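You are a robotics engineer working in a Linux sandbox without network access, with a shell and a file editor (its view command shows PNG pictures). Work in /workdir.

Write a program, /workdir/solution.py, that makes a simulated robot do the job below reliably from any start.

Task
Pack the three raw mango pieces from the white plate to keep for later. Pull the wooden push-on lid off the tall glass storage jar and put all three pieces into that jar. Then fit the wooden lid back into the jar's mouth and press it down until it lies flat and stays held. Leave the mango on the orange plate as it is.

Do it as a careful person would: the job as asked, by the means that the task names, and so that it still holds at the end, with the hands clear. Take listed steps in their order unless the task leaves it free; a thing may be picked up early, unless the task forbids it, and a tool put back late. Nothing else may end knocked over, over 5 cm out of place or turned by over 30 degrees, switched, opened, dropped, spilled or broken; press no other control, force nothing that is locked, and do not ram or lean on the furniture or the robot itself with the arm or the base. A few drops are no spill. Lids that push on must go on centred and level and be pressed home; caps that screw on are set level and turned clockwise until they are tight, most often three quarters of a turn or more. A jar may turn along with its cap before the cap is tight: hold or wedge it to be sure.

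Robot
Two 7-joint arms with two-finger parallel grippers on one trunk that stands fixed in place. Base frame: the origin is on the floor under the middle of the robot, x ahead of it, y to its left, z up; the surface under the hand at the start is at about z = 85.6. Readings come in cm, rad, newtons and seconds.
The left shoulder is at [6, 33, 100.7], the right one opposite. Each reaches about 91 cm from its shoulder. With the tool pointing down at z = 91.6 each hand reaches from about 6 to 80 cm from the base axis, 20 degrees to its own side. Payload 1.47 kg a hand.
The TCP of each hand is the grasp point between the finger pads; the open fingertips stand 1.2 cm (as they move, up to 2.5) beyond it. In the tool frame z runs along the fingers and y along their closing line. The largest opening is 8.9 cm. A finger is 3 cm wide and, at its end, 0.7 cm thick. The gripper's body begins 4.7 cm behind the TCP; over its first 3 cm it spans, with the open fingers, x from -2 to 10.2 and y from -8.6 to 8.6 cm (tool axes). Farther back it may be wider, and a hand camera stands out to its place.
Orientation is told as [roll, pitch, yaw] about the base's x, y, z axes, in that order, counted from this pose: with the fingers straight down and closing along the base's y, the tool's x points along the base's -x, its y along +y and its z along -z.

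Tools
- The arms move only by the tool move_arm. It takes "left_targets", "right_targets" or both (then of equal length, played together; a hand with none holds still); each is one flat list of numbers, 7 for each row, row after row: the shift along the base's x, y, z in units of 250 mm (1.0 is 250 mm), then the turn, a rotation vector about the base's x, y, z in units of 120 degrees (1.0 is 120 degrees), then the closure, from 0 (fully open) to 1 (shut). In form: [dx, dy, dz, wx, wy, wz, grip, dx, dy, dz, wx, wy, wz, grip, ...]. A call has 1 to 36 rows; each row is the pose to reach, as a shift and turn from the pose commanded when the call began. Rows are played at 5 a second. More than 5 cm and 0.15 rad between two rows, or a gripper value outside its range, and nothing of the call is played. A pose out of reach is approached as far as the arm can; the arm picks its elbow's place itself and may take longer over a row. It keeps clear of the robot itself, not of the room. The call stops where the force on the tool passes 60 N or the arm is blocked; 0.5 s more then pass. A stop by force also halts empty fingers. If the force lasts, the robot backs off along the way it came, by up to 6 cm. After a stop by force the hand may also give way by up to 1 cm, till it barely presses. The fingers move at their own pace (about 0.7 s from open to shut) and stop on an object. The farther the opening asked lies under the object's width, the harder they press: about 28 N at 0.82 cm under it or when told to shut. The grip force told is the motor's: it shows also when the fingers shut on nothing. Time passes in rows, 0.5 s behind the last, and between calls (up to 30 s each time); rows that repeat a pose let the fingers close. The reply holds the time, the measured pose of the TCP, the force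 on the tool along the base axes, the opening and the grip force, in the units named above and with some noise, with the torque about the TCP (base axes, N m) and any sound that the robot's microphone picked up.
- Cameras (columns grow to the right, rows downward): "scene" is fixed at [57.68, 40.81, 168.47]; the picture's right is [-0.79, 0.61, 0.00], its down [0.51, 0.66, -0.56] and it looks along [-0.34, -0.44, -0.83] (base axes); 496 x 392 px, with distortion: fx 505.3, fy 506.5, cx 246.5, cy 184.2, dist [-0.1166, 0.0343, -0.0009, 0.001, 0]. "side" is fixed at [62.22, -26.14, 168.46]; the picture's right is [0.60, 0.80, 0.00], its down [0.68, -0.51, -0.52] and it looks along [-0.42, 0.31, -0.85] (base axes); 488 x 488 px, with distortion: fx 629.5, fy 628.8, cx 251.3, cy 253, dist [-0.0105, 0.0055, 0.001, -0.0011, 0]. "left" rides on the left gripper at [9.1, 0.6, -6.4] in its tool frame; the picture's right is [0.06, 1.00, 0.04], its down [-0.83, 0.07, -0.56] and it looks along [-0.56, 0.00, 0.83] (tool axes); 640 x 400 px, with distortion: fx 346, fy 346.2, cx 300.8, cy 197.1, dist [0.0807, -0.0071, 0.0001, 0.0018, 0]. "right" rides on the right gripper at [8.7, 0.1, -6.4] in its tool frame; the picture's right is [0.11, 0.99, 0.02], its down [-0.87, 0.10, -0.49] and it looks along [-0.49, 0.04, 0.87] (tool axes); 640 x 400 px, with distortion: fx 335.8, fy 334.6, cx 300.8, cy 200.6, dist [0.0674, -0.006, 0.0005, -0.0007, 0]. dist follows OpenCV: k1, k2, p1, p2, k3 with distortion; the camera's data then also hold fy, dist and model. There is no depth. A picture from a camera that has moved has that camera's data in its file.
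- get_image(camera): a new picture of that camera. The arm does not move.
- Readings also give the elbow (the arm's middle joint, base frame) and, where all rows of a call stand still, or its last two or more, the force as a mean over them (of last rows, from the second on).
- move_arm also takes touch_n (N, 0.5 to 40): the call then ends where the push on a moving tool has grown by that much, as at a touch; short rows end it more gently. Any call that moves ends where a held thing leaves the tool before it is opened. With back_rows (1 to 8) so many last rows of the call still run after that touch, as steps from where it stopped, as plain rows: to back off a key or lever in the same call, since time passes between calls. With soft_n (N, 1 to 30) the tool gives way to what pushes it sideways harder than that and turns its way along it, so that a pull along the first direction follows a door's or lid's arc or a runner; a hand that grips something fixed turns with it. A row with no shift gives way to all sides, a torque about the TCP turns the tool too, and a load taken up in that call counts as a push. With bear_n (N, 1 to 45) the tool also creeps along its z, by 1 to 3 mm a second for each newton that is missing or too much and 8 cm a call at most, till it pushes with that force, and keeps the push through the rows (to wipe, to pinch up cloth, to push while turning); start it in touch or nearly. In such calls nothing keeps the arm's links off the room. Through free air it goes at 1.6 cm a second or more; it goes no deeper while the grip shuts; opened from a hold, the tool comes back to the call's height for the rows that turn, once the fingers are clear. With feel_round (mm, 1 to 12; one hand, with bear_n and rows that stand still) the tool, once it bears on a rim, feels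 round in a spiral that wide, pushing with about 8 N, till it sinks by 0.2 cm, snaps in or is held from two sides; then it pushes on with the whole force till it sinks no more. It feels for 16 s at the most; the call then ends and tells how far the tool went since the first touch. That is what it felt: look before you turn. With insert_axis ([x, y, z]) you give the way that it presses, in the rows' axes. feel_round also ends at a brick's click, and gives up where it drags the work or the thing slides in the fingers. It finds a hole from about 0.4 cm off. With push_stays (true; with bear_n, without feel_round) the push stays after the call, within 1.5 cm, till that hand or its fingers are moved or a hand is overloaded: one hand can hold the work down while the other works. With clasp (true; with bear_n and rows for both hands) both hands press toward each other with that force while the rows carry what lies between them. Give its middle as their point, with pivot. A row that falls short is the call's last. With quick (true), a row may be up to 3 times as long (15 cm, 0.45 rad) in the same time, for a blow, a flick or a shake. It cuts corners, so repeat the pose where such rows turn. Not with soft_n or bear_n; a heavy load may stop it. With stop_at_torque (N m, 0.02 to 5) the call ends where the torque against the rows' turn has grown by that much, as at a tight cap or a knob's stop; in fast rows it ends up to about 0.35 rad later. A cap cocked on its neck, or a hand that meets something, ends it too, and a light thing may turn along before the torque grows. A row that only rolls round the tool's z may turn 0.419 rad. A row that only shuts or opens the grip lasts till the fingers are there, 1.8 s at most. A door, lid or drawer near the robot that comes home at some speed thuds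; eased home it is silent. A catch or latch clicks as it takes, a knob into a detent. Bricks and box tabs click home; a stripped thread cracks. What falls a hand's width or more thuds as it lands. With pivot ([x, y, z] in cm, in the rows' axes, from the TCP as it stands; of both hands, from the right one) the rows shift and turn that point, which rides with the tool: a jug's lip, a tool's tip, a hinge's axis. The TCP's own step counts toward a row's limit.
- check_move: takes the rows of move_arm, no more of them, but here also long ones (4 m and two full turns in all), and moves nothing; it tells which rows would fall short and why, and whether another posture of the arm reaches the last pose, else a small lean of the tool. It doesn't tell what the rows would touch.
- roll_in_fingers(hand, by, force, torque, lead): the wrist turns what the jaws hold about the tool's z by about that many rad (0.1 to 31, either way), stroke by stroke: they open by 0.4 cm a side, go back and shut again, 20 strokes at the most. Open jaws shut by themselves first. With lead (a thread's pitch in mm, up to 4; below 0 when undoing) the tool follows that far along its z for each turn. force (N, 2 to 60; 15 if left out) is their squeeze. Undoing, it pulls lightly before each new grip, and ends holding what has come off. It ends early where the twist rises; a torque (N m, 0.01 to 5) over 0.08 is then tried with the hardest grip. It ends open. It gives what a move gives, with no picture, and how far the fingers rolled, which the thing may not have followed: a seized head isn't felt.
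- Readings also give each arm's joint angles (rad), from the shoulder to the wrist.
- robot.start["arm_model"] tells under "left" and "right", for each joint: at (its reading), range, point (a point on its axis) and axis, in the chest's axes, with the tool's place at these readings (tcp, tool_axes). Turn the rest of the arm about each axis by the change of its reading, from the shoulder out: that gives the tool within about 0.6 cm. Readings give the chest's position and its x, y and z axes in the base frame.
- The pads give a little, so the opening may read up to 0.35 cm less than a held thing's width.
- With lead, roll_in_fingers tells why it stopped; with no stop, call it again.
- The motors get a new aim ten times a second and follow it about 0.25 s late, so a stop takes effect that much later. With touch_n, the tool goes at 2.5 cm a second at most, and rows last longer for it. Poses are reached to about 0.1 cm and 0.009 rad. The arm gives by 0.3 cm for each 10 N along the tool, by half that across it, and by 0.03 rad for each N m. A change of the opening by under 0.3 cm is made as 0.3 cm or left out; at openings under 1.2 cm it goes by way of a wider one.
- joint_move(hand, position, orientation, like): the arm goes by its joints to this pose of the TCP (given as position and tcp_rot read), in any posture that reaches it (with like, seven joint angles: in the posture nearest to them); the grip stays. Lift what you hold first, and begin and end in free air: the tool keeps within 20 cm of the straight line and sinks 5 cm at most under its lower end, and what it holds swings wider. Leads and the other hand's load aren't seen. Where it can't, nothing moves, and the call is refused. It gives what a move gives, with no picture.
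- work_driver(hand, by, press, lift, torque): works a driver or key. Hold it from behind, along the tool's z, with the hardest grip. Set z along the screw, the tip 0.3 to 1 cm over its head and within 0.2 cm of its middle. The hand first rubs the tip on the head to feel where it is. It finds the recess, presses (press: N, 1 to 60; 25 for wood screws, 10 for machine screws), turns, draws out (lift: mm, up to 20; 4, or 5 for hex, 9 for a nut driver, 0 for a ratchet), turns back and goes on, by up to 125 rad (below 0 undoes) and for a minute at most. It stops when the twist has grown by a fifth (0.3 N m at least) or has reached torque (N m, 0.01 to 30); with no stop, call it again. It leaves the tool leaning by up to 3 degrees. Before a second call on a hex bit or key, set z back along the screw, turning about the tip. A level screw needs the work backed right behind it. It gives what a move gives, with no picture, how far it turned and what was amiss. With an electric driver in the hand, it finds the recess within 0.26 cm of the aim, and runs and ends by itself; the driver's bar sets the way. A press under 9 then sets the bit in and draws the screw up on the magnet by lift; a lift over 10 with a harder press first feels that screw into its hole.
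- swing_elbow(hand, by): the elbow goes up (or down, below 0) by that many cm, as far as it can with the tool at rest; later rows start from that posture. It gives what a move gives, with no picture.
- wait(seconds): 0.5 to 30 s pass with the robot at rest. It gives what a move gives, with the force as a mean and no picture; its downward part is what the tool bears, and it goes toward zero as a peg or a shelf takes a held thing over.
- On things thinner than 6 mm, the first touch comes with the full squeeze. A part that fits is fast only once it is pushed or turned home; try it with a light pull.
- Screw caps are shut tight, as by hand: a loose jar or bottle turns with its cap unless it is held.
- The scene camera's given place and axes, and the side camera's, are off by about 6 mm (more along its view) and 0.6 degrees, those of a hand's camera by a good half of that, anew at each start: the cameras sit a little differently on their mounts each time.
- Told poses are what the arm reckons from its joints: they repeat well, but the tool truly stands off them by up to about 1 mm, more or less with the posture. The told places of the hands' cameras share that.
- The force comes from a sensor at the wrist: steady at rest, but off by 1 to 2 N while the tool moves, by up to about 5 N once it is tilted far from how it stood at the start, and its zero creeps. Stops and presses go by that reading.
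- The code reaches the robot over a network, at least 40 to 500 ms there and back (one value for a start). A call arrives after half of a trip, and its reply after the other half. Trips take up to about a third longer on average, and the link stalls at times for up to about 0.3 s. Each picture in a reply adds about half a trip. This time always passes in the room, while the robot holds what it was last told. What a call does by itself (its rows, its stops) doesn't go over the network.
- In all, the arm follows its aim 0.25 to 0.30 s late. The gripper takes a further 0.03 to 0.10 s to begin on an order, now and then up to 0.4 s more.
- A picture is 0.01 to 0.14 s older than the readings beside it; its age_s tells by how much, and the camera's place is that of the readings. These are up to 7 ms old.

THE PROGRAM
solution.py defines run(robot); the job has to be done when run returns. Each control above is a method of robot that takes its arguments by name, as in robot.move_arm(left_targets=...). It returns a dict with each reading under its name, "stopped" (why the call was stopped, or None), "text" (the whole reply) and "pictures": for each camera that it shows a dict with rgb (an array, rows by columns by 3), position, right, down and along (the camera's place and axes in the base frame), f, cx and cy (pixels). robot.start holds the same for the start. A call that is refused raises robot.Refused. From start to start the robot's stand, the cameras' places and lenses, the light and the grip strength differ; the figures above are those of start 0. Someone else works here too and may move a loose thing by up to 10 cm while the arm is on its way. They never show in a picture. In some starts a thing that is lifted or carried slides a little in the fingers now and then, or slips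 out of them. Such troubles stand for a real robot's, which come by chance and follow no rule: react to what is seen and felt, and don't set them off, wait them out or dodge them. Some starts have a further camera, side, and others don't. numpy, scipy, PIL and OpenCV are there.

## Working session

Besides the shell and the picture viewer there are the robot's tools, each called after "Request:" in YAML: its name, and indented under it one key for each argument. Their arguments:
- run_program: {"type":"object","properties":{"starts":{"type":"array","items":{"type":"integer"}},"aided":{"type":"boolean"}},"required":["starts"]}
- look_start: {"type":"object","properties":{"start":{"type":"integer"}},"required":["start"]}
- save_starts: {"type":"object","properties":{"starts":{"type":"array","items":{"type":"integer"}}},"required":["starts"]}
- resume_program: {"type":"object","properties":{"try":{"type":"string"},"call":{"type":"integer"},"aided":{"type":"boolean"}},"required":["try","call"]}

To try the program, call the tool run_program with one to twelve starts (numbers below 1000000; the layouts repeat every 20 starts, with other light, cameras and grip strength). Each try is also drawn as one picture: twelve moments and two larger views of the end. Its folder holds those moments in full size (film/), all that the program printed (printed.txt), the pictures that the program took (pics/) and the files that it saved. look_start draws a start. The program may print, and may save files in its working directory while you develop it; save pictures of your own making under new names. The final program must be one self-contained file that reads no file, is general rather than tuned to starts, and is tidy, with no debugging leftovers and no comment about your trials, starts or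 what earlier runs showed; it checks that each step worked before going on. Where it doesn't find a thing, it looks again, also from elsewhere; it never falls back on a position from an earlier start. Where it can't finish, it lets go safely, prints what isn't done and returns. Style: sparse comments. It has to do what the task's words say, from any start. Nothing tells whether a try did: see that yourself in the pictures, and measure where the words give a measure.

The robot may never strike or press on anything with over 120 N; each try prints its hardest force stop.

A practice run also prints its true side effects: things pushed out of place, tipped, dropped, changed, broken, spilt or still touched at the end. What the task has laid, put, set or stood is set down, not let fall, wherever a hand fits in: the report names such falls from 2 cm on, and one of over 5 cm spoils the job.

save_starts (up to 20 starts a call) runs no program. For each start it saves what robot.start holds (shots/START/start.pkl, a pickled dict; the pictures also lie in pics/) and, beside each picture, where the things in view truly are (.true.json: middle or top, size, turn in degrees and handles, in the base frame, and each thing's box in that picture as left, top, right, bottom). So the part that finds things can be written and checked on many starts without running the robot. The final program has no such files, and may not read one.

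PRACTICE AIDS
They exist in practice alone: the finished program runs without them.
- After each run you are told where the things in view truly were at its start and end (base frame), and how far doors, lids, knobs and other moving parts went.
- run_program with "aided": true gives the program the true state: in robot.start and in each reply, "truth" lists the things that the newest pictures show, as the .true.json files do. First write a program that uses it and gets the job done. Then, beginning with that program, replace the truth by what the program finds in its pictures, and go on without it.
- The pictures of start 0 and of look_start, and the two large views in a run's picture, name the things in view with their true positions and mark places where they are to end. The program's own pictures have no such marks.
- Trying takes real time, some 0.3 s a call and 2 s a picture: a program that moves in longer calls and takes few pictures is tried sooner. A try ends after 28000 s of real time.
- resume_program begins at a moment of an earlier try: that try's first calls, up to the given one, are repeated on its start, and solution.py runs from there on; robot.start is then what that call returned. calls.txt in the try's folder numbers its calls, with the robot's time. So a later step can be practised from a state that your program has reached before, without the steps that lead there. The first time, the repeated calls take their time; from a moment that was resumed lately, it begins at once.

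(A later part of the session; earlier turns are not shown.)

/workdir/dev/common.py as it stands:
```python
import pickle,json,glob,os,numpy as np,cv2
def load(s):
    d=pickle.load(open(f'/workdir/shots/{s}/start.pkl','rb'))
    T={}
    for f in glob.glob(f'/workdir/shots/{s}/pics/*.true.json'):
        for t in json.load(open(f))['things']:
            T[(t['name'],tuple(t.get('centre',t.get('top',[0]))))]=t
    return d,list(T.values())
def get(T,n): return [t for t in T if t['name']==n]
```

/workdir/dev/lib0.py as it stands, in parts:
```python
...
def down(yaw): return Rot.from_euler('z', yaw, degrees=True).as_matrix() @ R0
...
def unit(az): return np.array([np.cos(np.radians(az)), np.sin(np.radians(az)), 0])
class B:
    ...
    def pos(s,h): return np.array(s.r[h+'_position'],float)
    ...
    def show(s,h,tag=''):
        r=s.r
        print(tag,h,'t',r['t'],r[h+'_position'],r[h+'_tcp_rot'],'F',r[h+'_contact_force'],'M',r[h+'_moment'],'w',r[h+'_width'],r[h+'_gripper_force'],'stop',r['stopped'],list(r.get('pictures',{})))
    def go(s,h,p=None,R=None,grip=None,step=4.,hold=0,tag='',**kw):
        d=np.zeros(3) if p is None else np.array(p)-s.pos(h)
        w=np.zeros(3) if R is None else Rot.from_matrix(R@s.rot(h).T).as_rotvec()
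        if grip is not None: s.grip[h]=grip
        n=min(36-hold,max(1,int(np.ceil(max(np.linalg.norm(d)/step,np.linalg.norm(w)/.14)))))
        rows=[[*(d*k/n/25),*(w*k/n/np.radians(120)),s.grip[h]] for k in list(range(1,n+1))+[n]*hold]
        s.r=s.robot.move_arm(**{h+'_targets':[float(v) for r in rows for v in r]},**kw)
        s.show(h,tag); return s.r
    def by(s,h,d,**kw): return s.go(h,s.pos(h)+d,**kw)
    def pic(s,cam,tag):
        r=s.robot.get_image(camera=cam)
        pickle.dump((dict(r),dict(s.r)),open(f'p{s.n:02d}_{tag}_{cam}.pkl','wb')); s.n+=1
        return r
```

```bash
cd /workdir/runs/003_start0; ls . film pics | head -70 | tr '\n' ' '; cut -c1-200 printed.txt | grep -v -E "^(left_|right_|chest|t:)" | sed 's/stop None \[\]//; s/the force on the tool changed.*/TOUCH/' | head -75
```

```text
.: calls.txt film film.png p00_pre_left.pkl p01_pre_scene.pkl p02_cal_right.pkl p03_cal_right.pkl p04_cal_right.pkl p05_cal_right.pkl p06_held_right.pkl p07_held_side.pkl p08_held_scene.pkl p09_held_left.pkl p10_grip_right.pkl p11_grip_side.pkl p12_up_right.pkl p13_up_left.pkl p14_park_right.pkl p15_plate_right.pkl p16_plate_right.pkl p17_piece_right.pkl p18_got_right.pkl p19_over_right.pkl p20_in_right.pkl p21_in_left.pkl p22_out_right.pkl p23_piece_right.pkl p24_got_right.pkl p25_over_right.pkl p26_in_right.pkl p27_in_left.pkl p28_out_right.pkl p29_piece_right.pkl p30_got_right.pkl p31_over_right.pkl p32_in_right.pkl p33_in_left.pkl p34_out_right.pkl pics printed.txt solution.py  film: 00_0s.png 01_9s.png 02_28s.png 03_33s.png 04_44s.png 05_55s.png 06_73s.png 07_87s.png 08_103s.png 09_119s.png 10_144s.png 11_157s.png  pics: 000_left.json 000_left.png 000_right.json 000_right.png 000_scene.json 000_scene.png 000_side.json 000_side.png 005_left.json 005_left.png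 006_scene.json 006_scene.png  left t 3.5 [34.29, 28.43, 113.62] [0.002, 0.002, 1.833] F [0.1, 0.2, 0.1] M [-0.02, 0.01, 0.0] w 8.89 0.1 
left joints allow a turn about the tool's z of: [3.491, -5.76]
['stopped', 'text', 't', 'left_position', 'left_tcp_rot', 'left_contact_force', 'left_moment', 'left_width', 'left_gripper_force', 'left_joint angles', 'left_elbow', 'right_position', 'right_tcp_rot',
 left t 6.6 [35.96, 22.58, 107.53] [-0.347, 1.567, 1.485] F [0.2, -0.1, 0.1] M [0.04, 0.01, -0.1] w 8.89 0.1 
[0.55, -0.962, -0.955, 2.833, 0.983, 1.08, -2.042] [-10.79, 48.3, 119.89]
 left t 8.9 [36.39, 20.68, 93.17] [-2.105, 1.571, -0.272] F [0.0, 0.2, 0.1] M [0.04, 0.0, -0.06] w 8.89 0.1 
[1.068, -0.745, -1.588, 2.843, 1.023, 0.983, -2.588] [1.0, 53.01, 122.22]
taken ['stopped', 'text', 'taken', 'truth', 'pictures']
 right t 11.8 [39.08, 10.89, 112.69] [-0.002, 0.0, -0.001] F [0.0, 0.2, 0.1] M [-0.03, 0.0, 0.0] w 8.89 0.0 
 right t 15.6 [38.96, 11.08, 103.54] [0.002, -0.004, -1.482] F [0.1, 0.1, 0.0] M [-0.02, 0.03, 0.0] w 8.89 0.0 
 right t 18.6 [38.97, 11.05, 112.57] [0.0, 0.007, -2.967] F [0.4, 0.0, 0.0] M [-0.01, 0.06, 0.0] w 8.89 0.1 
 right t 21.7 [39.0, 10.97, 103.63] [0.0, -0.002, 1.832] F [0.0, -0.2, 0.1] M [0.01, 0.02, -0.01] w 8.89 0.0 
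[1.105, 0.251, -0.208, 1.534, 0.054, 1.361, 2.201]
 left t 26.4 [38.97, 11.19, 93.14] [-1.229, 1.571, 0.602] F [-0.1, 0.2, -0.3] M [-0.02, 0.0, -0.06] w 8.89 0.0 
 left t 27.9 [38.96, 11.2, 93.16] [-1.184, 1.571, 0.648] F [0.1, 0.1, 0.0] M [-0.06, 0.02, -0.09] w 8.32 28.1 
 right t 29.6 [38.96, 10.9, 100.46] [0.002, 0.0, 1.832] F [0.0, -0.1, -0.3] M [0.01, 0.01, 0.0] w 8.89 0.1 
 right t 31.6 [39.03, 11.06, 98.65] [0.0, -0.002, 1.832] F [0.1, 0.2, 0.2] M [-0.02, 0.01, 0.0] w 8.89 0.0 
 right t 33.1 [39.0, 11.06, 98.65] [0.002, -0.002, 1.832] F [0.0, 0.1, 0.3] M [0.0, 0.01, 0.0] w 8.48 27.9 
pull right t 34.5 [38.98, 11.05, 98.82] [0.002, -0.002, 1.832] F [0.2, 0.0, -0.4] M [0.0, 0.02, 0.01] w 8.48 28.0 
pull right t 35.5 [38.98, 11.04, 99.01] [0.0, -0.002, 1.832] F [0.2, 0.1, -0.4] M [-0.01, 0.03, 0.0] w 8.48 27.6 
pull right t 36.5 [38.99, 11.05, 99.19] [0.0, -0.002, 1.832] F [0.1, 0.0, -0.5] M [0.0, 0.0, 0.0] w 8.48 28.0 
pull right t 37.5 [38.98, 11.05, 99.39] [0.0, -0.002, 1.832] F [0.0, 0.1, -0.5] M [-0.01, 0.0, 0.0] w 8.48 27.9 
pull right t 38.6 [38.97, 11.07, 99.56] [0.0, -0.002, 1.832] F [0.2, -0.2, -0.5] M [0.02, 0.02, 0.0] w 8.48 28.4 
pull right t 39.6 [38.96, 11.05, 99.84] [0.002, -0.002, 1.832] F [0.2, 0.0, -0.5] M [0.0, 0.03, -0.01] w 8.48 27.7 
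pull right t 40.6 [38.97, 11.06, 100.02] [0.002, -0.002, 1.832] F [0.1, 0.0, -0.6] M [0.01, 0.02, -0.01] w 8.48 28.2 
pull right t 41.7 [38.99, 11.08, 100.22] [0.0, -0.002, 1.832] F [0.0, 0.1, -0.4] M [-0.01, 0.01, 0.0] w 8.48 27.9 
pull right t 42.7 [38.96, 11.07, 100.39] [0.0, -0.002, 1.832] F [0.2, 0.0, -0.5] M [0.01, 0.03, 0.01] w 8.48 27.9 
pull right t 43.8 [38.97, 11.08, 100.59] [0.0, -0.002, 1.832] F [0.3, 0.1, -0.5] M [-0.01, 0.05, 0.0] w 8.48 27.5 
right joints allow a turn about the tool's z of: [0.873, -5.411]
 right t 44.8 [38.99, 11.01, 106.61] [0.002, 0.0, 1.832] F [-0.1, 0.2, -0.7] M [-0.03, -0.01, 0.01] w 8.48 27.7 
 right t 49.1 [36.54, -27.31, 104.59] [-0.007, -0.005, -2.094] F [0.1, 0.5, -0.3] M [-0.05, 0.01, 0.0] w 8.48 27.3 
 right t 50.7 [36.45, -27.39, 89.56] [-0.007, -0.005, -2.096] F [-0.2, 0.0, -0.5] M [0.0, -0.02, 0.0] w 8.48 28.2 
 right t 52.8 [36.52, -27.4, 88.28] [-0.005, -0.005, -2.096] F [-0.1, -0.5, 0.8] M [-0.02, 0.0, -0.02] w 8.48 27.3 stop stopped in row 7 (right hand): TOUCH
 right t 54.0 [36.52, -27.4, 88.28] [-0.005, -0.005, -2.096] F [0.2, -0.1, 0.1] M [0.01, 0.02, 0.0] w 8.89 0.1 
 right t 55.2 [36.51, -27.45, 93.26] [-0.005, 0.003, -2.096] F [0.1, -0.1, 0.1] M [0.01, 0.01, 0.0] w 8.89 0.2 
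 right t 56.8 [36.51, -27.41, 107.62] [-0.003, 0.003, -2.096] F [0.0, -0.3, 0.3] M [0.03, 0.0, -0.01] w 8.89 0.1 
 right t 60.4 [38.52, -9.42, 105.55] [-0.002, 0.0, 0.003] F [0.0, 0.1, 0.6] M [0.01, 0.0, 0.0] w 8.89 0.0 
 right t 61.8 [38.47, -9.32, 95.63] [-0.004, 0.002, 0.0] F [0.1, 0.1, 0.3] M [-0.03, 0.01, 0.0] w 8.89 0.0 
 right t 64.9 [36.96, -5.56, 105.56] [0.005, -0.007, -1.204] F [0.0, -0.1, 0.2] M [0.02, 0.01, -0.01] w 3.07 0.0 
 right t 66.3 [37.06, -5.71, 92.63] [0.002, -0.009, -1.203] F [0.3, -0.2, 0.2] M [0.03, 0.03, 0.01] w 3.07 0.1 
 right t 70.2 [37.0, -5.6, 88.72] [0.004, -0.007, -1.203] F [0.1, -0.4, 0.9] M [0.01, 0.04, 0.01] w 3.07 0.4 stop stopped in row 15 (right hand): TOUCH
 right t 71.0 [37.03, -5.6, 89.03] [0.005, -0.007, -1.203] F [0.0, 0.2, 0.1] M [-0.03, 0.0, 0.0] w 3.07 0.0 
 right t 72.6 [37.03, -5.59, 89.03] [0.005, -0.007, -1.203] F [-0.1, 0.1, 0.1] M [-0.02, -0.01, 0.0] w 0.99 15.4 
 right t 74.4 [36.9, -5.58, 105.67] [0.007, -0.007, -1.203] F [0.0, 0.0, -0.3] M [0.01, 0.0, -0.01] w 0.99 15.1 
 right t 77.8 [39.09, 11.01, 105.57] [0.0, 0.002, -2.969] F [0.4, 0.0, 0.3] M [0.01, 0.04, -0.01] w 0.99 15.3 
 right t 80.7 [38.99, 10.97, 105.58] [-0.002, 0.0, 1.833] F [0.3, -0.1, 0.0] M [0.01, 0.02, 0.01] w 0.99 15.0 
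 right t 81.8 [39.02, 10.97, 98.95] [0.0, 0.0, 1.838] F [0.2, -0.2, -0.1] M [0.02, 0.02, 0.0] w 0.99 15.5 
 right t 86.5 [39.04, 11.06, 93.77] [-0.002, 0.0, 1.836] F [-0.2, -0.2, 0.7] M [-0.01, -0.03, -0.01] w 0.99 15.1 stop stopped in row 20 (right hand): TOUCH
 right t 87.7 [38.94, 10.99, 94.28] [-0.002, 0.0, 1.836] F [-0.1, 0.1, 0.2] M [-0.01, -0.02, 0.0] w 0.99 14.9 
 right t 89.1 [38.94, 10.99, 94.27] [-0.002, 0.0, 1.836] F [0.1, 0.0, 0.2] M [0.0, 0.01, 0.0] w 1.48 0.1 
right joints allow a turn about the tool's z of: [1.396, -5.236]
 right t 91.1 [39.0, 11.02, 105.58] [-0.002, 0.0, 1.836] F [-0.2, 0.0, 0.0] M [0.0, -0.03, 0.0] w 1.48 0.0 
 right t 94.1 [37.01, -5.54, 105.54] [-0.006, 0.003, -2.965] F [0.0, 0.4, 0.0] M [-0.05, 0.01, 0.0] w 1.48 0.0 
 right t 97.4 [42.36, -11.15, 105.59] [0.007, 0.0, -1.208] F [-0.2, 0.2, 0.5] M [-0.02, -0.03, 0.0] w 3.07 0.0 
 right t 98.8 [42.27, -11.12, 92.6] [0.005, -0.002, -1.21] F [0.4, 0.1, 0.6] M [0.01, 0.03, 0.01] w 3.07 0.1 
 right t 102.6 [42.27, -11.07, 88.73] [0.005, -0.002, -1.21] F [-0.2, -0.6, 1.1] M [-0.01, 0.02, 0.01] w 3.07 0.1 stop stopped in row 15 (right hand): TOUCH
 right t 103.5 [42.26, -11.09, 89.07] [0.007, -0.002, -1.209] F [0.0, -0.2, 0.1] M [0.04, -0.01, 0.01] w 3.07 0.0 
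 right t 105.1 [42.27, -11.09, 89.07] [0.007, -0.002, -1.209] F [0.0, -0.1, 0.1] M [0.02, 0.0, 0.0] w 1.17 8.4 
 right t 106.7 [42.24, -11.07, 105.69] [0.007, 0.0, -1.209] F [0.3, -0.3, 0.2] M [0.04, 0.04, 0.0] w 1.17 9.0 
 right t 111.0 [39.12, 10.95, 105.54] [0.0, -0.004, -2.97] F [0.7, -0.4, 0.3] M [0.04, 0.09, 0.01] w 1.17 8.2 
 right t 114.0 [38.99, 11.0, 105.57] [-0.002, -0.004, 1.836] F [0.2, -0.1, 0.2] M [0.02, 0.03, 0.01] w 1.17 8.1 
 right t 115.2 [38.98, 11.06, 99.07] [-0.002, -0.004, 1.838] F [0.0, 0.3, 0.3] M [-0.07, -0.02, -0.01] w 1.17 8.8 
 right t 118.7 [38.99, 10.95, 94.99] [-0.002, -0.004, 1.838] F [0.1, 0.0, 0.1] M [0.0, 0.0, 0.01] w 1.17 8.5 
 right t 119.8 [38.99, 10.97, 95.48] [-0.002, -0.004, 1.838] F [0.3, 0.0, 0.7] M [0.01, 0.03, 0.01] w 1.17 9.1 
 right t 121.4 [38.94, 10.93, 95.43] [-0.002, -0.004, 1.838] F [0.0, 0.0, 0.1] M [0.0, 0.0, 0.01] w 1.69 0.2 
right joints allow a turn about the tool's z of: [1.396, -5.236]
 right t 122.8 [39.02, 11.01, 105.68] [-0.002, -0.004, 1.838] F [-0.2, -0.1, 0.1] M [0.01, -0.04, 0.0] w 1.69 0.0 
 right t 125.8 [42.27, -11.08, 105.59] [0.0, 0.002, -2.963] F [-0.1, 0.2, 0.4] M [-0.03, 0.0, 0.0] w 1.69 0.0 
 right t 129.1 [35.37, -12.68, 105.55] [0.002, 0.005, -1.213] F [-0.1, 0.0, 0.2] M [0.01, -0.02, 0.0] w 3.07 0.1 
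 right t 131.3 [35.43, -12.75, 92.68] [0.002, 0.007, -1.211] F [0.2, -0.1, 0.3] M [0.02, 0.02, 0.0] w 3.07 0.1 
 right t 135.1 [35.52, -12.64, 88.7] [0.002, 0.005, -1.212] F [0.0, 0.0, 0.6] M [0.02, 0.02, 0.0] w 3.12 0.1 stop stopped in row 15 (right hand): TOUCH
 right t 136.0 [35.48, -12.68, 89.07] [0.002, 0.007, -1.211] F [0.1, 0.1, 0.3] M [-0.01, 0.01, 0.0] w 3.12 0.0 
 right t 137.6 [35.48, -12.68, 89.08] [0.002, 0.007, -1.211] F [0.2, -0.1, 0.2] M [0.01, 0.03, 0.01] w 1.2 8.5 
 right t 140.0 [35.36, -12.69, 105.51] [0.002, 0.005, -1.213] F [0.1, -0.2, 0.3] M [0.03, 0.01, -0.01] w 1.2 8.5 
 right t 143.6 [39.07, 11.01, 105.59] [-0.002, -0.004, -2.965] F [0.2, 0.5, 0.2] M [-0.05, 0.02, 0.01] w 1.2 8.4 
```

View /workdir/runs/003_start0/film.png

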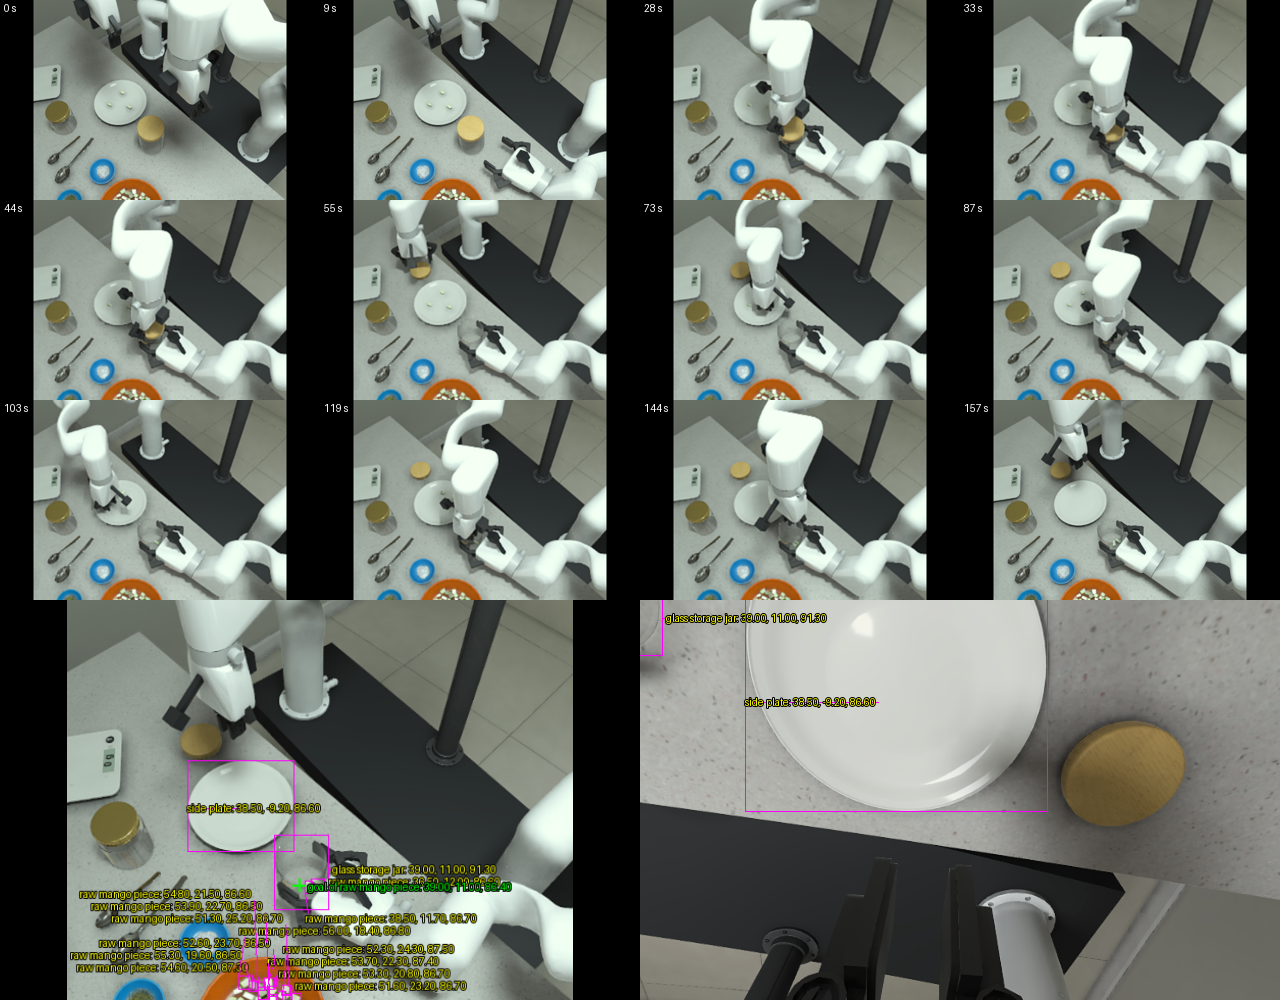

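```bash
cd /workdir/dev; cat >> common.py <<'E'
def mont(ims,cols,path,size=(640,400)):
    ims=[cv2.resize(np.ascontiguousarray(i),size,interpolation=cv2.INTER_AREA if i.shape[1]>size[0] else cv2.INTER_CUBIC) for i in ims]
    while len(ims)%cols: ims.append(ims[0]*0)
    cv2.imwrite(path,np.vstack([np.hstack(ims[i:i+cols]) for i in range(0,len(ims),cols)])[:,:,::-1])
E
python3 -c "
from common import *
ims=[]
for n in [0,2,3,6,10,12,13,14,15,16,17,18,19,20,21]:
    f=glob.glob(f'../runs/003_start0/p{n:02d}_*')[0]
    r,s=pickle.load(open(f,'rb')); p=list(r['pictures'].values())[0]; im=p['rgb'].copy(); cv2.putText(im,os.path.basename(f),(5,20),0,.7,(255,0,0),2); ims.append(im)
mont(ims,3,'/tmp/a.png',(560,350))
print(r['text'],r['taken'])
"; head -20 ../runs/003_start0/calls.txt | cut -c1-150
```

```text
taken 
1 3.5 s move_arm
2 6.6 s move_arm
3 8.9 s move_arm
4 9.0 s get_image
5 9.1 s get_image
6 11.8 s move_arm
7 12.0 s get_image
8 15.6 s move_arm
9 15.7 s get_image
10 18.6 s move_arm
11 18.7 s get_image
12 21.7 s move_arm
13 21.9 s get_image
14 26.4 s move_arm
15 27.9 s move_arm
16 28.0 s get_image
17 28.2 s get_image
18 28.3 s get_image
19 28.5 s get_image
20 29.6 s move_arm
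```

View /tmp/a.png

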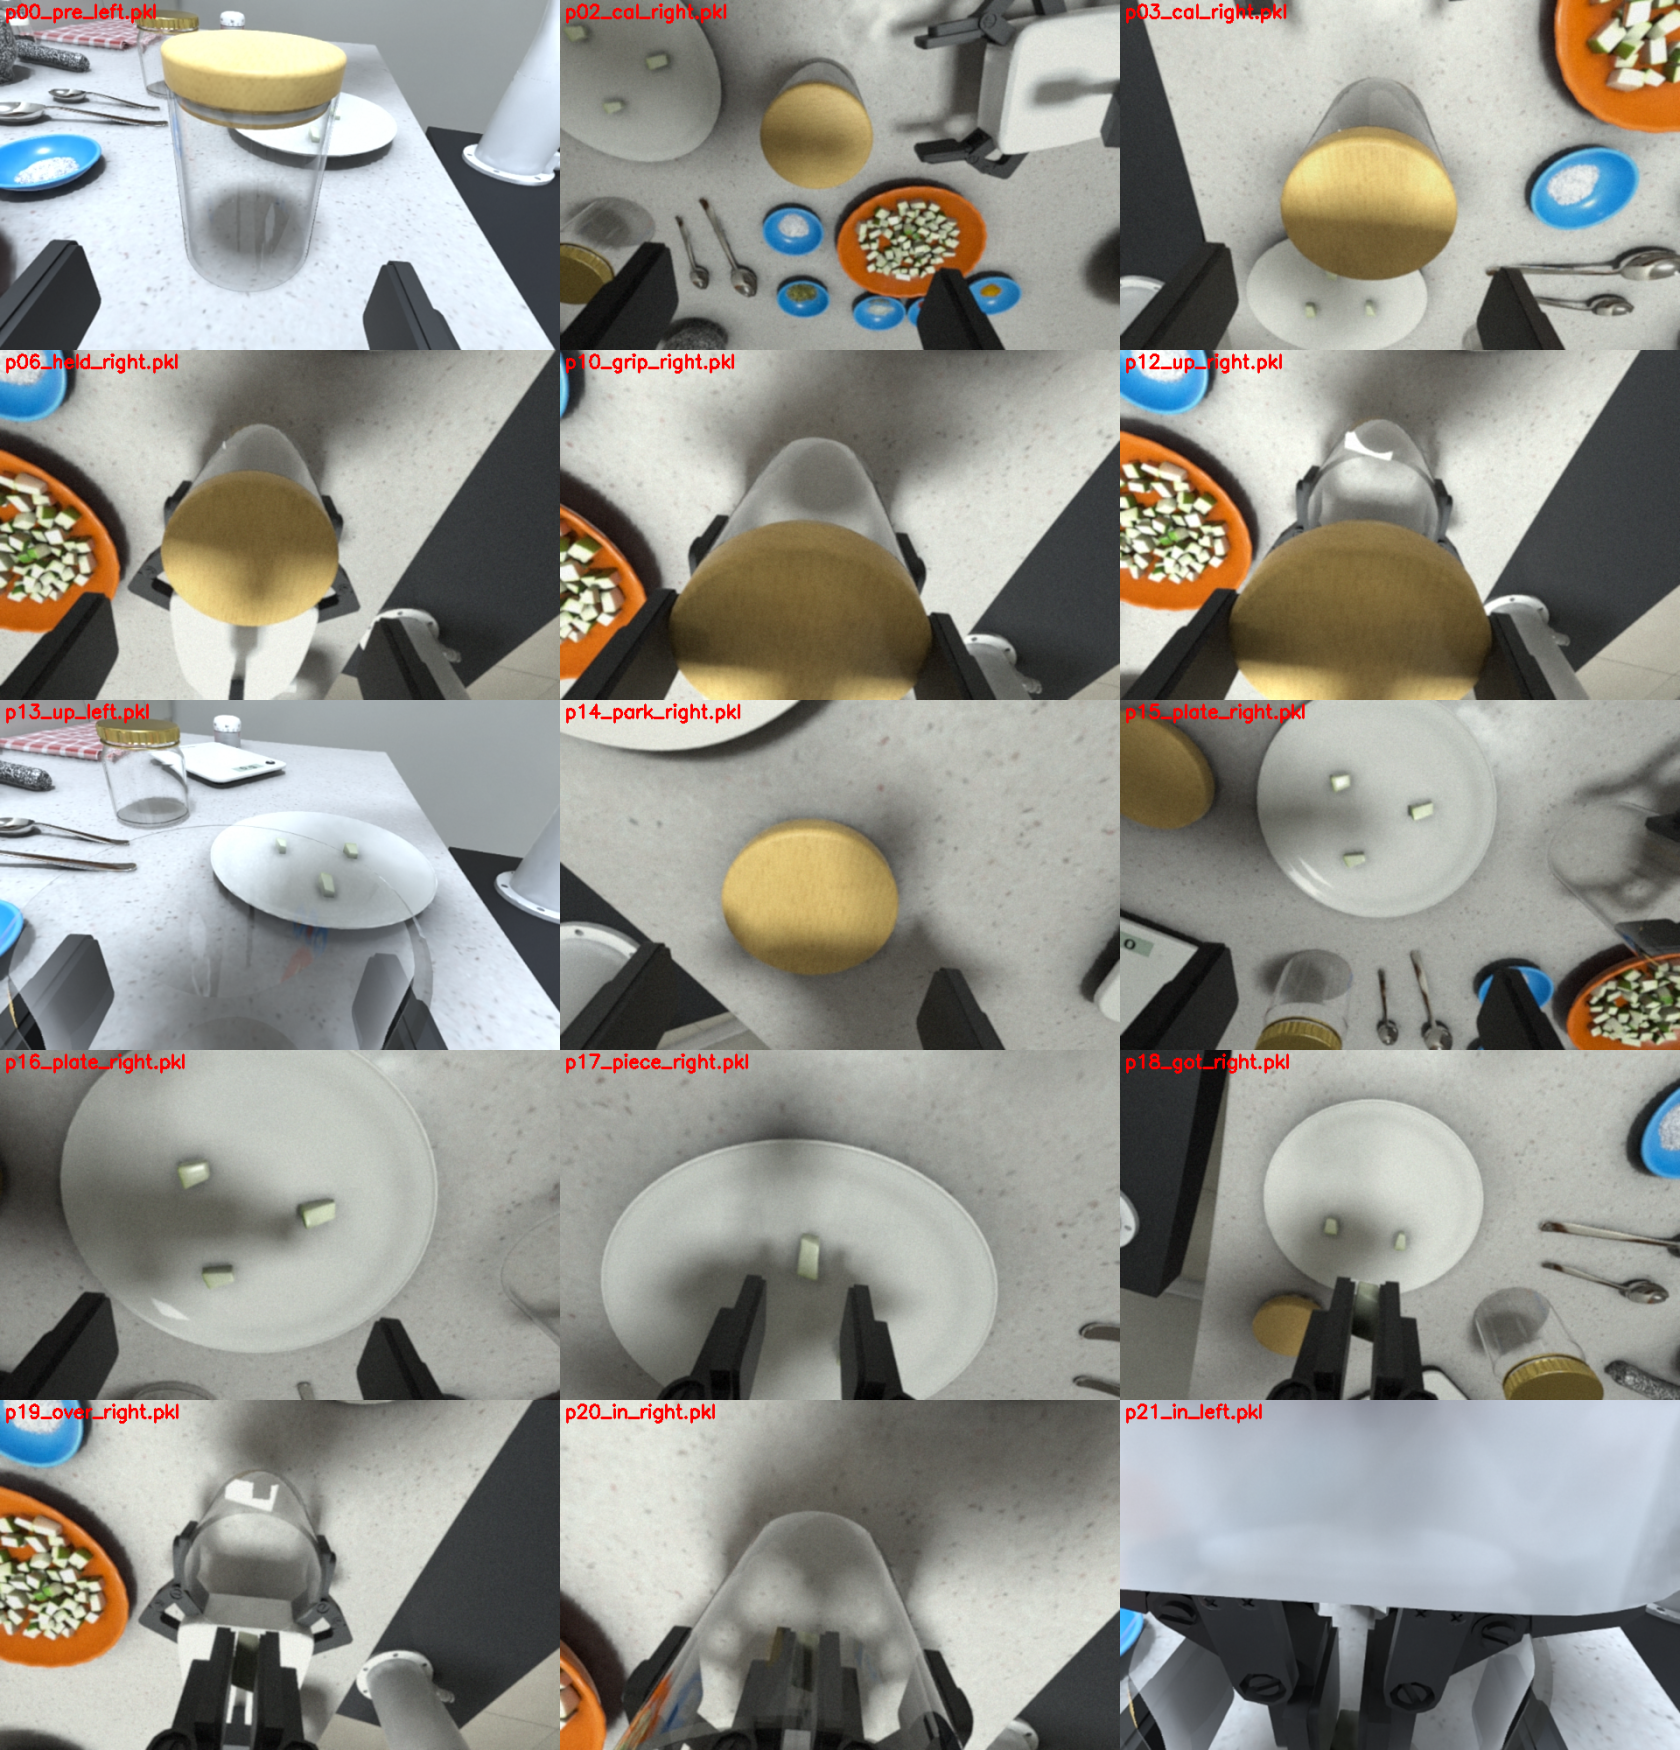

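```bash
cd /workdir; python3 - <<'E'
s=open('dev/lib0.py').read()
a=s.index("        print(tag,h"); b=s.index("    def go")
s=s[:a]+"""        extra=[l for l in r['text'].split('\\n') if not l.startswith(('left','right','chest','t:','stopped'))]
        if tag: print(tag,h[0],r[h+'_position'],'F',r.get(h+'_mean force',r[h+'_contact_force']),'M',r[h+'_moment'],'LF',r.get('left_mean force',r['left_contact_force']),'w',r[h+'_width'],(r['stopped'] or '')[:90],*extra)
"""+s[b:]
open('dev/lib0.py','w').write(s)
E
cat dev/lib0.py > solution.py; cat >> solution.py <<'E'
def run(robot):
    b=B(robot)
    jar=np.array([39.0,11.0,0]); z0=85.6; top=98.6; park=np.array([36.52,-27.4,0])
    at=lambda p,z:np.array([p[0],p[1],z])
    az=-75; d=unit(az)
    b.go('right',at(park,93),down(-120),grip=0)
    b.go('right',at(park,91),down(-120))
    b.go('right',at(park,88.25),down(-120),step=.3,touch_n=4,tag='down')
    b.go('right',grip=1,hold=1,tag='grip')
    b.go('right',at(park,104))
    b.go('right',at(jar,104),down(az-180))
    for off in [0,.2,.4]:
        j=jar+off*d
        b.go('right',at(j,101),down(az-180))
        b.go('right',at(j,99.9),down(az-180),step=.3,hold=2,tag=f'off {off}')
        for i in range(12):
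            b.by('right',-.2*Z,hold=2,tag='push')
            if b.r['right_contact_force'][2]>35: break
        r=b.pic('side','x'); print([t for t in r['truth'] if t['name']=='lid'])
        for i in range(20):
            b.by('right',.15*Z,hold=2,tag='pull')
            if b.pos('right')[2]>99.3: break
E
```

```text
(no output)
```

Request:
resume_program:
  try: "003_start0"
  call: 108
  aided: true

```text
start 0: the program ran to its end; ended at 269 s after 88 calls; force stops 0; side effects: store jar is still touched; store jar/cap is still touched; picture: runs/004_start0/film.png
truly, at the start (base frame, cm): glass storage jar middle [39.0, 11.0, 91.3], turned -77.0 degrees; raw mango piece middle [37.0, -5.6, 87.0], turned -69.0 degrees; raw mango piece middle [42.3, -11.1, 86.8], turned -69.0 degrees; raw mango piece middle [35.4, -12.7, 86.8], turned -69.0 degrees; lid middle [39.0, 11.0, 97.3], turned -77.0 degrees; pickle jar lid middle [59.6, -14.5, 95.2], turned -114.0 degrees; side plate middle [38.5, -9.4, 86.6], turned -69.0 degrees; raw mango piece middle [52.3, 24.3, 87.5], turned 97.0 degrees; raw mango piece middle [51.6, 23.2, 86.7], turned -68.0 degrees; raw mango piece middle [51.3, 25.2, 86.7], turned 117.0 degrees; raw mango piece middle [53.7, 22.3, 87.4], turned 113.0 degrees; raw mango piece middle [53.3, 20.8, 86.7], turned -118.0 degrees; raw mango piece middle [54.6, 20.5, 87.3], turned -149.0 degrees; raw mango piece middle [52.6, 23.7, 86.5], turned -64.0 degrees; raw mango piece middle [51.4, 27.2, 86.6], turned 67.0 degrees; raw mango piece middle [53.4, 26.0, 87.3], turned -13.0 degrees
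truly, at the end (base frame, cm): glass storage jar middle [39.0, 11.0, 91.4], turned -76.0 degrees; raw mango piece middle [36.5, 11.9, 86.6], turned 102.0 degrees; raw mango piece middle [38.5, 11.7, 86.7], turned 59.0 degrees; raw mango piece middle [41.8, 11.9, 86.7], turned 50.0 degrees; lid middle [39.1, 10.7, 98.3], turned -77.0 degrees; raw mango piece middle [53.3, 20.8, 86.7], turned -118.0 degrees; raw mango piece middle [51.6, 23.2, 86.7], turned -68.0 degrees; raw mango piece middle [54.6, 20.5, 87.3], turned -149.0 degrees; raw mango piece middle [53.7, 22.3, 87.4], turned 113.0 degrees; raw mango piece middle [55.3, 19.6, 86.5], turned 11.0 degrees; raw mango piece middle [52.3, 24.3, 87.5], turned 97.0 degrees; raw mango piece middle [56.0, 18.4, 86.8], turned -5.0 degrees; raw mango piece middle [52.6, 23.7, 86.5], turned -64.0 degrees; raw mango piece middle [51.3, 25.2, 86.7], turned 117.0 degrees; raw mango piece middle [53.9, 22.7, 86.5], turned -121.0 degrees; raw mango piece middle [54.8, 21.5, 86.6], turned 87.0 degrees
truly, parts that move: kitchen scale tare button slides from 0 (shut) to 2 (open) mm: -0 at the start, -0 to -0 on the way, -0 at the end
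 [39.11, 10.67, 99.66] F [-0.41, 0.05, 3.25] M [-0.1, -0.04, -0.01] LF [0.5, -0.59, -0.07] w 8.48 
push r [39.09, 10.69, 99.57] F [-0.85, 0.33, 4.25] M [-0.13, -0.07, -0.02] LF [0.83, -0.74, 0.09] w 8.48 
push r [39.11, 10.75, 99.39] F [-0.86, 0.97, 4.33] M [-0.11, -0.05, 0.0] LF [1.0, -0.95, 0.45] w 8.48 
push r [39.08, 10.77, 99.25] F [-0.35, 2.64, 5.0] M [-0.05, -0.05, 0.05] LF [1.01, -1.42, 1.06] w 8.48 
push r [39.08, 10.78, 99.24] F [-1.36, 2.7, 8.35] M [-0.06, 0.03, 0.02] LF [1.2, -1.3, 0.78] w 8.48 
push r [39.08, 10.8, 99.23] F [-2.42, 2.31, 11.49] M [-0.09, 0.08, -0.03] LF [1.37, -0.95, 0.1] w 8.48 
push r [39.08, 10.81, 99.23] F [-3.33, 1.99, 14.79] M [-0.06, 0.11, 0.05] LF [1.52, -0.59, -0.01] w 8.48 
push r [39.08, 10.82, 99.22] F [-4.29, 1.32, 17.97] M [-0.01, 0.09, -0.12] LF [1.89, -0.49, 0.08] w 8.48 
push r [39.08, 10.83, 99.19] F [-5.05, 0.94, 20.87] M [-0.03, 0.31, 0.06] LF [2.14, -0.44, 0.2] w 8.48 
push r [39.09, 10.83, 99.14] F [-5.6, 0.64, 22.26] M [0.01, 0.17, -0.08] LF [2.46, -0.27, 0.2] w 8.48 
push r [39.11, 10.82, 98.92] F [-5.76, 0.43, 23.18] M [-0.06, 0.24, 0.06] LF [2.75, -0.12, 0.27] w 8.48 
[{'name': 'lid', 'centre': [39.1, 10.8, 97.9], 'size': [8.5, 8.5, 2.5], 'yaw': -76.0, 'tilt': 8, 'foot_top_z': [96.0, 99.7]}]
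pull r [39.12, 10.82, 98.87] F [-4.89, 0.8, 19.67] M [-0.01, 0.08, 0.0] LF [2.75, -0.01, 0.09] w 8.48 
pull r [39.12, 10.83, 98.87] F [-4.17, 1.16, 16.71] M [-0.03, 0.07, 0.02] LF [2.57, -0.13, 0.1] w 8.48 
pull r [39.12, 10.83, 98.87] F [-3.69, 1.25, 14.9] M [0.0, 0.08, -0.07] LF [2.4, -0.19, 0.07] w 8.48 
pull r [39.12, 10.82, 98.87] F [-2.98, 1.3, 11.94] M [0.02, 0.04, -0.02] LF [2.25, -0.32, 0.06] w 8.48 
pull r [39.13, 10.81, 98.88] F [-2.52, 1.43, 10.04] M [0.05, 0.01, 0.03] LF [2.08, -0.52, 0.03] w 8.48 
pull r [39.13, 10.81, 98.88] F [-2.13, 1.55, 8.42] M [0.0, -0.03, -0.03] LF [1.98, -0.73, 0.05] w 8.48 
pull r [39.14, 10.8, 98.88] F [-1.2, 1.82, 5.34] M [0.08, 0.0, 0.02] LF [1.78, -1.01, 0.07] w 8.48 
pull r [39.13, 10.79, 98.89] F [-0.95, 1.9, 3.78] M [0.08, 0.01, 0.02] LF [1.52, -1.26, 0.08] w 8.48 
pull r [39.09, 10.72, 98.87] F [-0.78, 2.26, 0.95] M [0.11, 0.03, 0.03] LF [1.18, -1.74, 0.45] w 8.48 
pull r [39.04, 10.67, 98.9] F [0.59, 1.91, -1.55] M [0.09, 0.0, 0.01] LF [0.26, -2.05, 1.02] w 8.48 
pull r [39.09, 10.7, 99.16] F [0.13, -0.01, -0.29] M [0.01, 0.01, 0.0] LF [0.09, -0.94, 0.54] w 8.48 
pull r [39.09, 10.7, 99.34] F [0.1, -0.07, -0.38] M [0.01, -0.02, -0.01] LF [0.42, -0.64, 0.39] w 8.48
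```

```bash
cd /workdir; grep -n "off 0.4" runs/004_start0/printed.txt; head -62 runs/004_start0/printed.txt | cut -c1-220 | sed 's/ w 8.48//'
```

```text
56:off 0.4 r [39.09, 10.67, 99.91] F [0.19, -0.13, -0.37] M [0.02, 0.03, 0.01] LF [0.16, -0.51, -0.08] w 8.48 
down r [36.53, -27.37, 88.25] F [0.0, -0.2, 0.2] M [0.02, -0.01, 0.0] LF [-0.1, 0.3, 0.0] w 8.89 
grip r [36.52, -27.37, 88.31] F [0.07, 0.0, 0.49] M [-0.01, 0.02, -0.01] LF [0.01, 0.48, 0.2] 
off 0 r [38.98, 11.04, 99.91] F [0.16, 0.06, -0.27] M [-0.03, 0.02, 0.0] LF [-0.22, 0.24, 0.16] 
push r [38.98, 11.02, 99.65] F [0.13, -0.03, -0.19] M [-0.01, 0.04, 0.01] LF [-0.22, 0.2, 0.12] 
push r [39.0, 11.02, 99.45] F [0.12, -0.07, -0.27] M [-0.01, 0.0, 0.0] LF [-0.3, 0.32, 0.13] 
push r [38.99, 11.02, 99.3] F [0.05, -0.06, -0.23] M [0.02, 0.0, 0.01] LF [-0.37, 0.36, 0.07] 
push r [39.01, 11.02, 99.08] F [0.13, -0.15, -0.41] M [0.0, 0.01, 0.01] LF [-0.37, 0.34, 0.11] 
push r [38.98, 11.01, 98.94] F [0.15, -0.06, 1.19] M [-0.03, -0.03, 0.02] LF [-0.32, 0.39, 0.07] 
push r [39.0, 11.0, 98.92] F [-0.16, -0.09, 3.87] M [-0.03, -0.01, 0.0] LF [-0.31, 0.41, 0.16] 
push r [39.01, 11.01, 98.83] F [-1.38, -1.09, 5.97] M [-0.12, -0.1, -0.05] LF [-0.01, 0.62, 0.19]  heard: snap
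push r [39.02, 11.01, 98.83] F [-2.06, -1.04, 9.07] M [0.12, 0.06, 0.06] LF [0.75, 0.65, 0.14] 
push r [39.03, 11.01, 98.83] F [-2.71, -1.32, 12.22] M [0.0, 0.01, -0.03] LF [1.32, 0.74, 0.07] 
push r [39.03, 11.02, 98.82] F [-3.46, -1.54, 15.59] M [-0.15, 0.12, -0.04] LF [1.95, 1.01, 0.16] 
push r [39.04, 11.01, 98.8] F [-4.41, -1.76, 18.68] M [-0.05, 0.13, -0.04] LF [2.46, 1.13, 0.15] 
push r [39.03, 11.02, 98.76] F [-3.04, -0.25, 21.04] M [-0.12, 0.19, -0.05] LF [2.18, 1.21, 0.2] 
[{'name': 'lid', 'centre': [39.0, 11.0, 97.4], 'size': [8.5, 8.5, 2.5], 'yaw': -77.0, 'tilt': 0, 'foot_top_z': [96.1, 98.6]}]
pull r [39.04, 11.03, 98.73] F [-4.3, -1.91, 18.58] M [0.01, 0.18, 0.05] LF [2.23, 1.4, 0.21] 
pull r [39.03, 11.03, 98.73] F [-1.4, 0.44, 15.17] M [0.04, 0.18, 0.0] LF [2.1, 1.29, 0.2] 
pull r [39.03, 11.03, 98.72] F [-3.11, -1.69, 14.0] M [0.08, 0.15, 0.06] LF [2.22, 1.67, 0.23] 
pull r [39.02, 11.03, 98.72] F [-0.24, 1.0, 10.38] M [0.02, -0.01, 0.0] LF [1.63, 1.36, -0.29] 
pull r [39.03, 11.03, 98.72] F [-1.99, -1.18, 9.17] M [0.08, 0.05, 0.05] LF [1.59, 1.57, 0.01] 
pull r [39.01, 11.02, 98.72] F [0.77, 1.11, 5.6] M [0.04, -0.06, 0.02] LF [1.11, 1.1, -0.24] 
pull r [39.02, 11.04, 98.72] F [-0.55, -0.38, 4.21] M [0.01, -0.12, 0.01] LF [1.0, 1.23, -0.21] 
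pull r [39.03, 11.03, 98.73] F [-0.01, -0.62, 1.0] M [0.05, -0.1, 0.03] LF [0.97, 1.25, -0.24] 
pull r [39.03, 11.02, 98.73] F [-0.2, -0.91, -1.8] M [0.04, -0.08, 0.01] LF [0.71, 1.1, -0.09] 
pull r [39.01, 11.0, 99.01] F [-0.07, -0.18, -0.24] M [-0.01, 0.01, -0.01] LF [0.06, 0.68, 0.11]  heard: pop
pull r [39.02, 11.0, 99.15] F [0.04, 0.16, -0.31] M [-0.02, 0.0, 0.0] LF [-0.22, 0.43, 0.16] 
pull r [39.03, 11.02, 99.23] F [0.0, -0.03, -0.42] M [0.02, -0.01, 0.0] LF [-0.33, 0.36, 0.1] 
pull r [39.02, 11.03, 99.43] F [0.17, 0.04, -0.43] M [0.02, 0.04, 0.0] LF [-0.27, 0.35, 0.11] 
off 0.2 r [39.12, 10.83, 99.94] F [0.14, -0.03, -0.28] M [0.01, 0.02, 0.0] LF [-0.25, 0.33, 0.12] 
push r [39.11, 10.82, 99.7] F [0.22, -0.09, -0.31] M [0.03, 0.02, 0.01] LF [-0.25, 0.3, 0.12] 
push r [39.1, 10.83, 99.54] F [0.07, -0.08, -0.3] M [0.02, 0.0, 0.01] LF [-0.25, 0.29, 0.11] 
push r [39.11, 10.82, 99.32] F [0.09, -0.1, -0.34] M [0.03, 0.02, 0.0] LF [-0.2, 0.3, 0.09] 
push r [39.11, 10.81, 99.1] F [0.09, 0.05, -0.33] M [-0.02, 0.0, 0.0] LF [-0.16, 0.27, 0.09] 
push r [39.09, 10.89, 98.96] F [-0.71, 1.26, -0.37] M [0.01, 0.02, 0.0] LF [0.54, -0.81, 0.37] 
push r [39.1, 10.91, 98.84] F [-2.41, 2.26, 1.42] M [0.05, 0.06, 0.0] LF [1.3, -1.15, 0.9] 
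push r [39.11, 10.93, 98.81] F [-3.12, 2.03, 4.25] M [0.01, 0.08, 0.01] LF [1.62, -0.84, 0.41] 
push r [39.03, 10.96, 98.73] F [-3.18, 3.22, 6.45] M [0.13, 0.14, 0.0] LF [1.79, -1.05, 0.14]  heard: snap
push r [39.02, 10.99, 98.72] F [-4.46, 1.61, 9.55] M [0.02, 0.19, 0.0] LF [1.93, -0.56, -0.04] 
push r [39.03, 10.97, 98.72] F [-4.44, 3.4, 12.51] M [0.0, 0.27, -0.03] LF [2.28, -0.86, -0.03] 
push r [39.03, 10.99, 98.72] F [-7.27, 1.53, 16.2] M [-0.08, 0.28, -0.04] LF [2.7, -0.71, -0.01] 
push r [39.02, 10.99, 98.71] F [-5.9, 3.4, 18.93] M [-0.1, 0.35, -0.04] LF [2.73, -0.73, -0.04] 
[{'name': 'lid', 'centre': [39.0, 11.0, 97.3], 'size': [8.5, 8.5, 2.5], 'yaw': -76.0, 'tilt': 0, 'foot_top_z': [96.1, 98.6]}]
pull r [39.03, 10.98, 98.72] F [-5.17, 3.4, 16.26] M [-0.05, 0.27, -0.02] LF [2.73, -0.7, -0.01] 
pull r [39.03, 10.98, 98.72] F [-4.73, 3.44, 14.47] M [-0.03, 0.26, -0.01] LF [2.73, -0.82, -0.06] 
pull r [39.03, 10.97, 98.72] F [-2.57, 3.13, 11.05] M [0.01, 0.23, 0.01] LF [2.52, -0.77, -0.02] 
pull r [39.04, 10.96, 98.72] F [-3.43, 3.55, 9.68] M [0.04, 0.2, 0.0] LF [2.61, -1.08, 0.0] 
pull r [39.04, 10.98, 98.72] F [-3.68, 1.35, 6.67] M [0.02, 0.12, 0.02] LF [2.59, -0.75, -0.01] 
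pull r [39.03, 10.95, 98.73] F [-1.53, 2.88, 4.79] M [0.07, 0.11, 0.03] LF [2.31, -1.08, 0.02] 
pull r [39.04, 10.96, 98.72] F [-2.26, 1.69, 1.99] M [0.06, 0.06, 0.04] LF [2.29, -1.09, 0.01] 
pull r [39.02, 10.93, 98.73] F [-1.41, 2.18, 0.14] M [0.1, 0.05, 0.02] LF [1.82, -1.77, 0.1] 
pull r [39.1, 10.86, 98.9] F [-1.53, 1.46, -0.46] M [0.03, 0.02, 0.01] LF [1.46, -2.04, 0.2]  heard: pop
pull r [39.12, 10.85, 98.95] F [-1.95, 1.8, -0.45] M [0.01, 0.04, 0.0] LF [1.66, -2.25, 0.4] 
pull r [39.13, 10.87, 99.13] F [0.13, 0.09, -0.38] M [-0.01, 0.04, 0.0] LF [0.5, -1.04, 0.03] 
pull r [39.14, 10.83, 99.36] F [0.23, -0.06, -0.36] M [0.02, 0.02, 0.0] LF [0.29, -0.75, -0.06] 
off 0.4 r [39.09, 10.67, 99.91] F [0.19, -0.13, -0.37] M [0.02, 0.03, 0.01] LF [0.16, -0.51, -0.08] 
push r [39.09, 10.66, 99.68] F [0.21, -0.07, -0.05] M [0.0, 0.02, 0.01] LF [0.16, -0.48, -0.06] 
push r [39.11, 10.67, 99.66] F [-0.41, 0.05, 3.25] M [-0.1, -0.04, -0.01] LF [0.5, -0.59, -0.07] 
push r [39.09, 10.69, 99.57] F [-0.85, 0.33, 4.25] M [-0.13, -0.07, -0.02] LF [0.83, -0.74, 0.09] 
push r [39.11, 10.75, 99.39] F [-0.86, 0.97, 4.33] M [-0.11, -0.05, 0.0] LF [1.0, -0.95, 0.45] 
push r [39.08, 10.77, 99.25] F [-0.35, 2.64, 5.0] M [-0.05, -0.05, 0.05] LF [1.01, -1.42, 1.06] 
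push r [39.08, 10.78, 99.24] F [-1.36, 2.7, 8.35] M [-0.06, 0.03, 0.02] LF [1.2, -1.3, 0.78] 
```

```bash
cd /workdir/dev; cat >> common.py <<'E'
from scipy.spatial.transform import Rotation as Rot
R0=np.diag([-1.,1,-1])
def toolpose(d,h): return np.array(d[h+'_position'],float),Rot.from_euler('xyz',d[h+'_tcp_rot']).as_matrix()@R0
def proj(p,P):
    A=np.array([p['right'],p['down'],p['along']]); q=(np.atleast_2d(P)-p['position'])@A.T
    K=np.array([[p['f'],0,p['cx']],[0,p['fy'],p['cy']],[0,0,1]])
    return cv2.projectPoints(q,np.zeros(3),np.zeros(3),K,np.array(p['dist']))[0][:,0]
E
python3 -c "
from common import *
ims=[]
for s,h in [(1,'right'),(11,'left')]:
    d,T=load(s); p=d['pictures'][h]; t,R=toolpose(d,h)
    for sg in(-1,1):
        P=np.array([[1.5,sg*5.15,-1],[1.5,sg*5.15,1.2],[1.5,sg*4.445,1.2],[-1.5,sg*4.445,1.2],[-1.5,sg*4.445,-1]])
        uv=proj(p,P@R.T+t); c=(uv.mean(0)-[90,75]).astype(int); c[1]=min(c[1],400-150)
        im=(255*(p['rgb'][c[1]:c[1]+150,c[0]:c[0]+180]/255)**.5).astype(np.uint8); im=cv2.resize(im,None,fx=3,fy=3,interpolation=cv2.INTER_CUBIC)
        cv2.polylines(im,[((uv-c+.5)*3).astype(np.int32)],False,(255,0,0),1); ims.append(im)
mont(ims,2,'/tmp/a.png',(540,450))
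"
```

```text
(no output)
```

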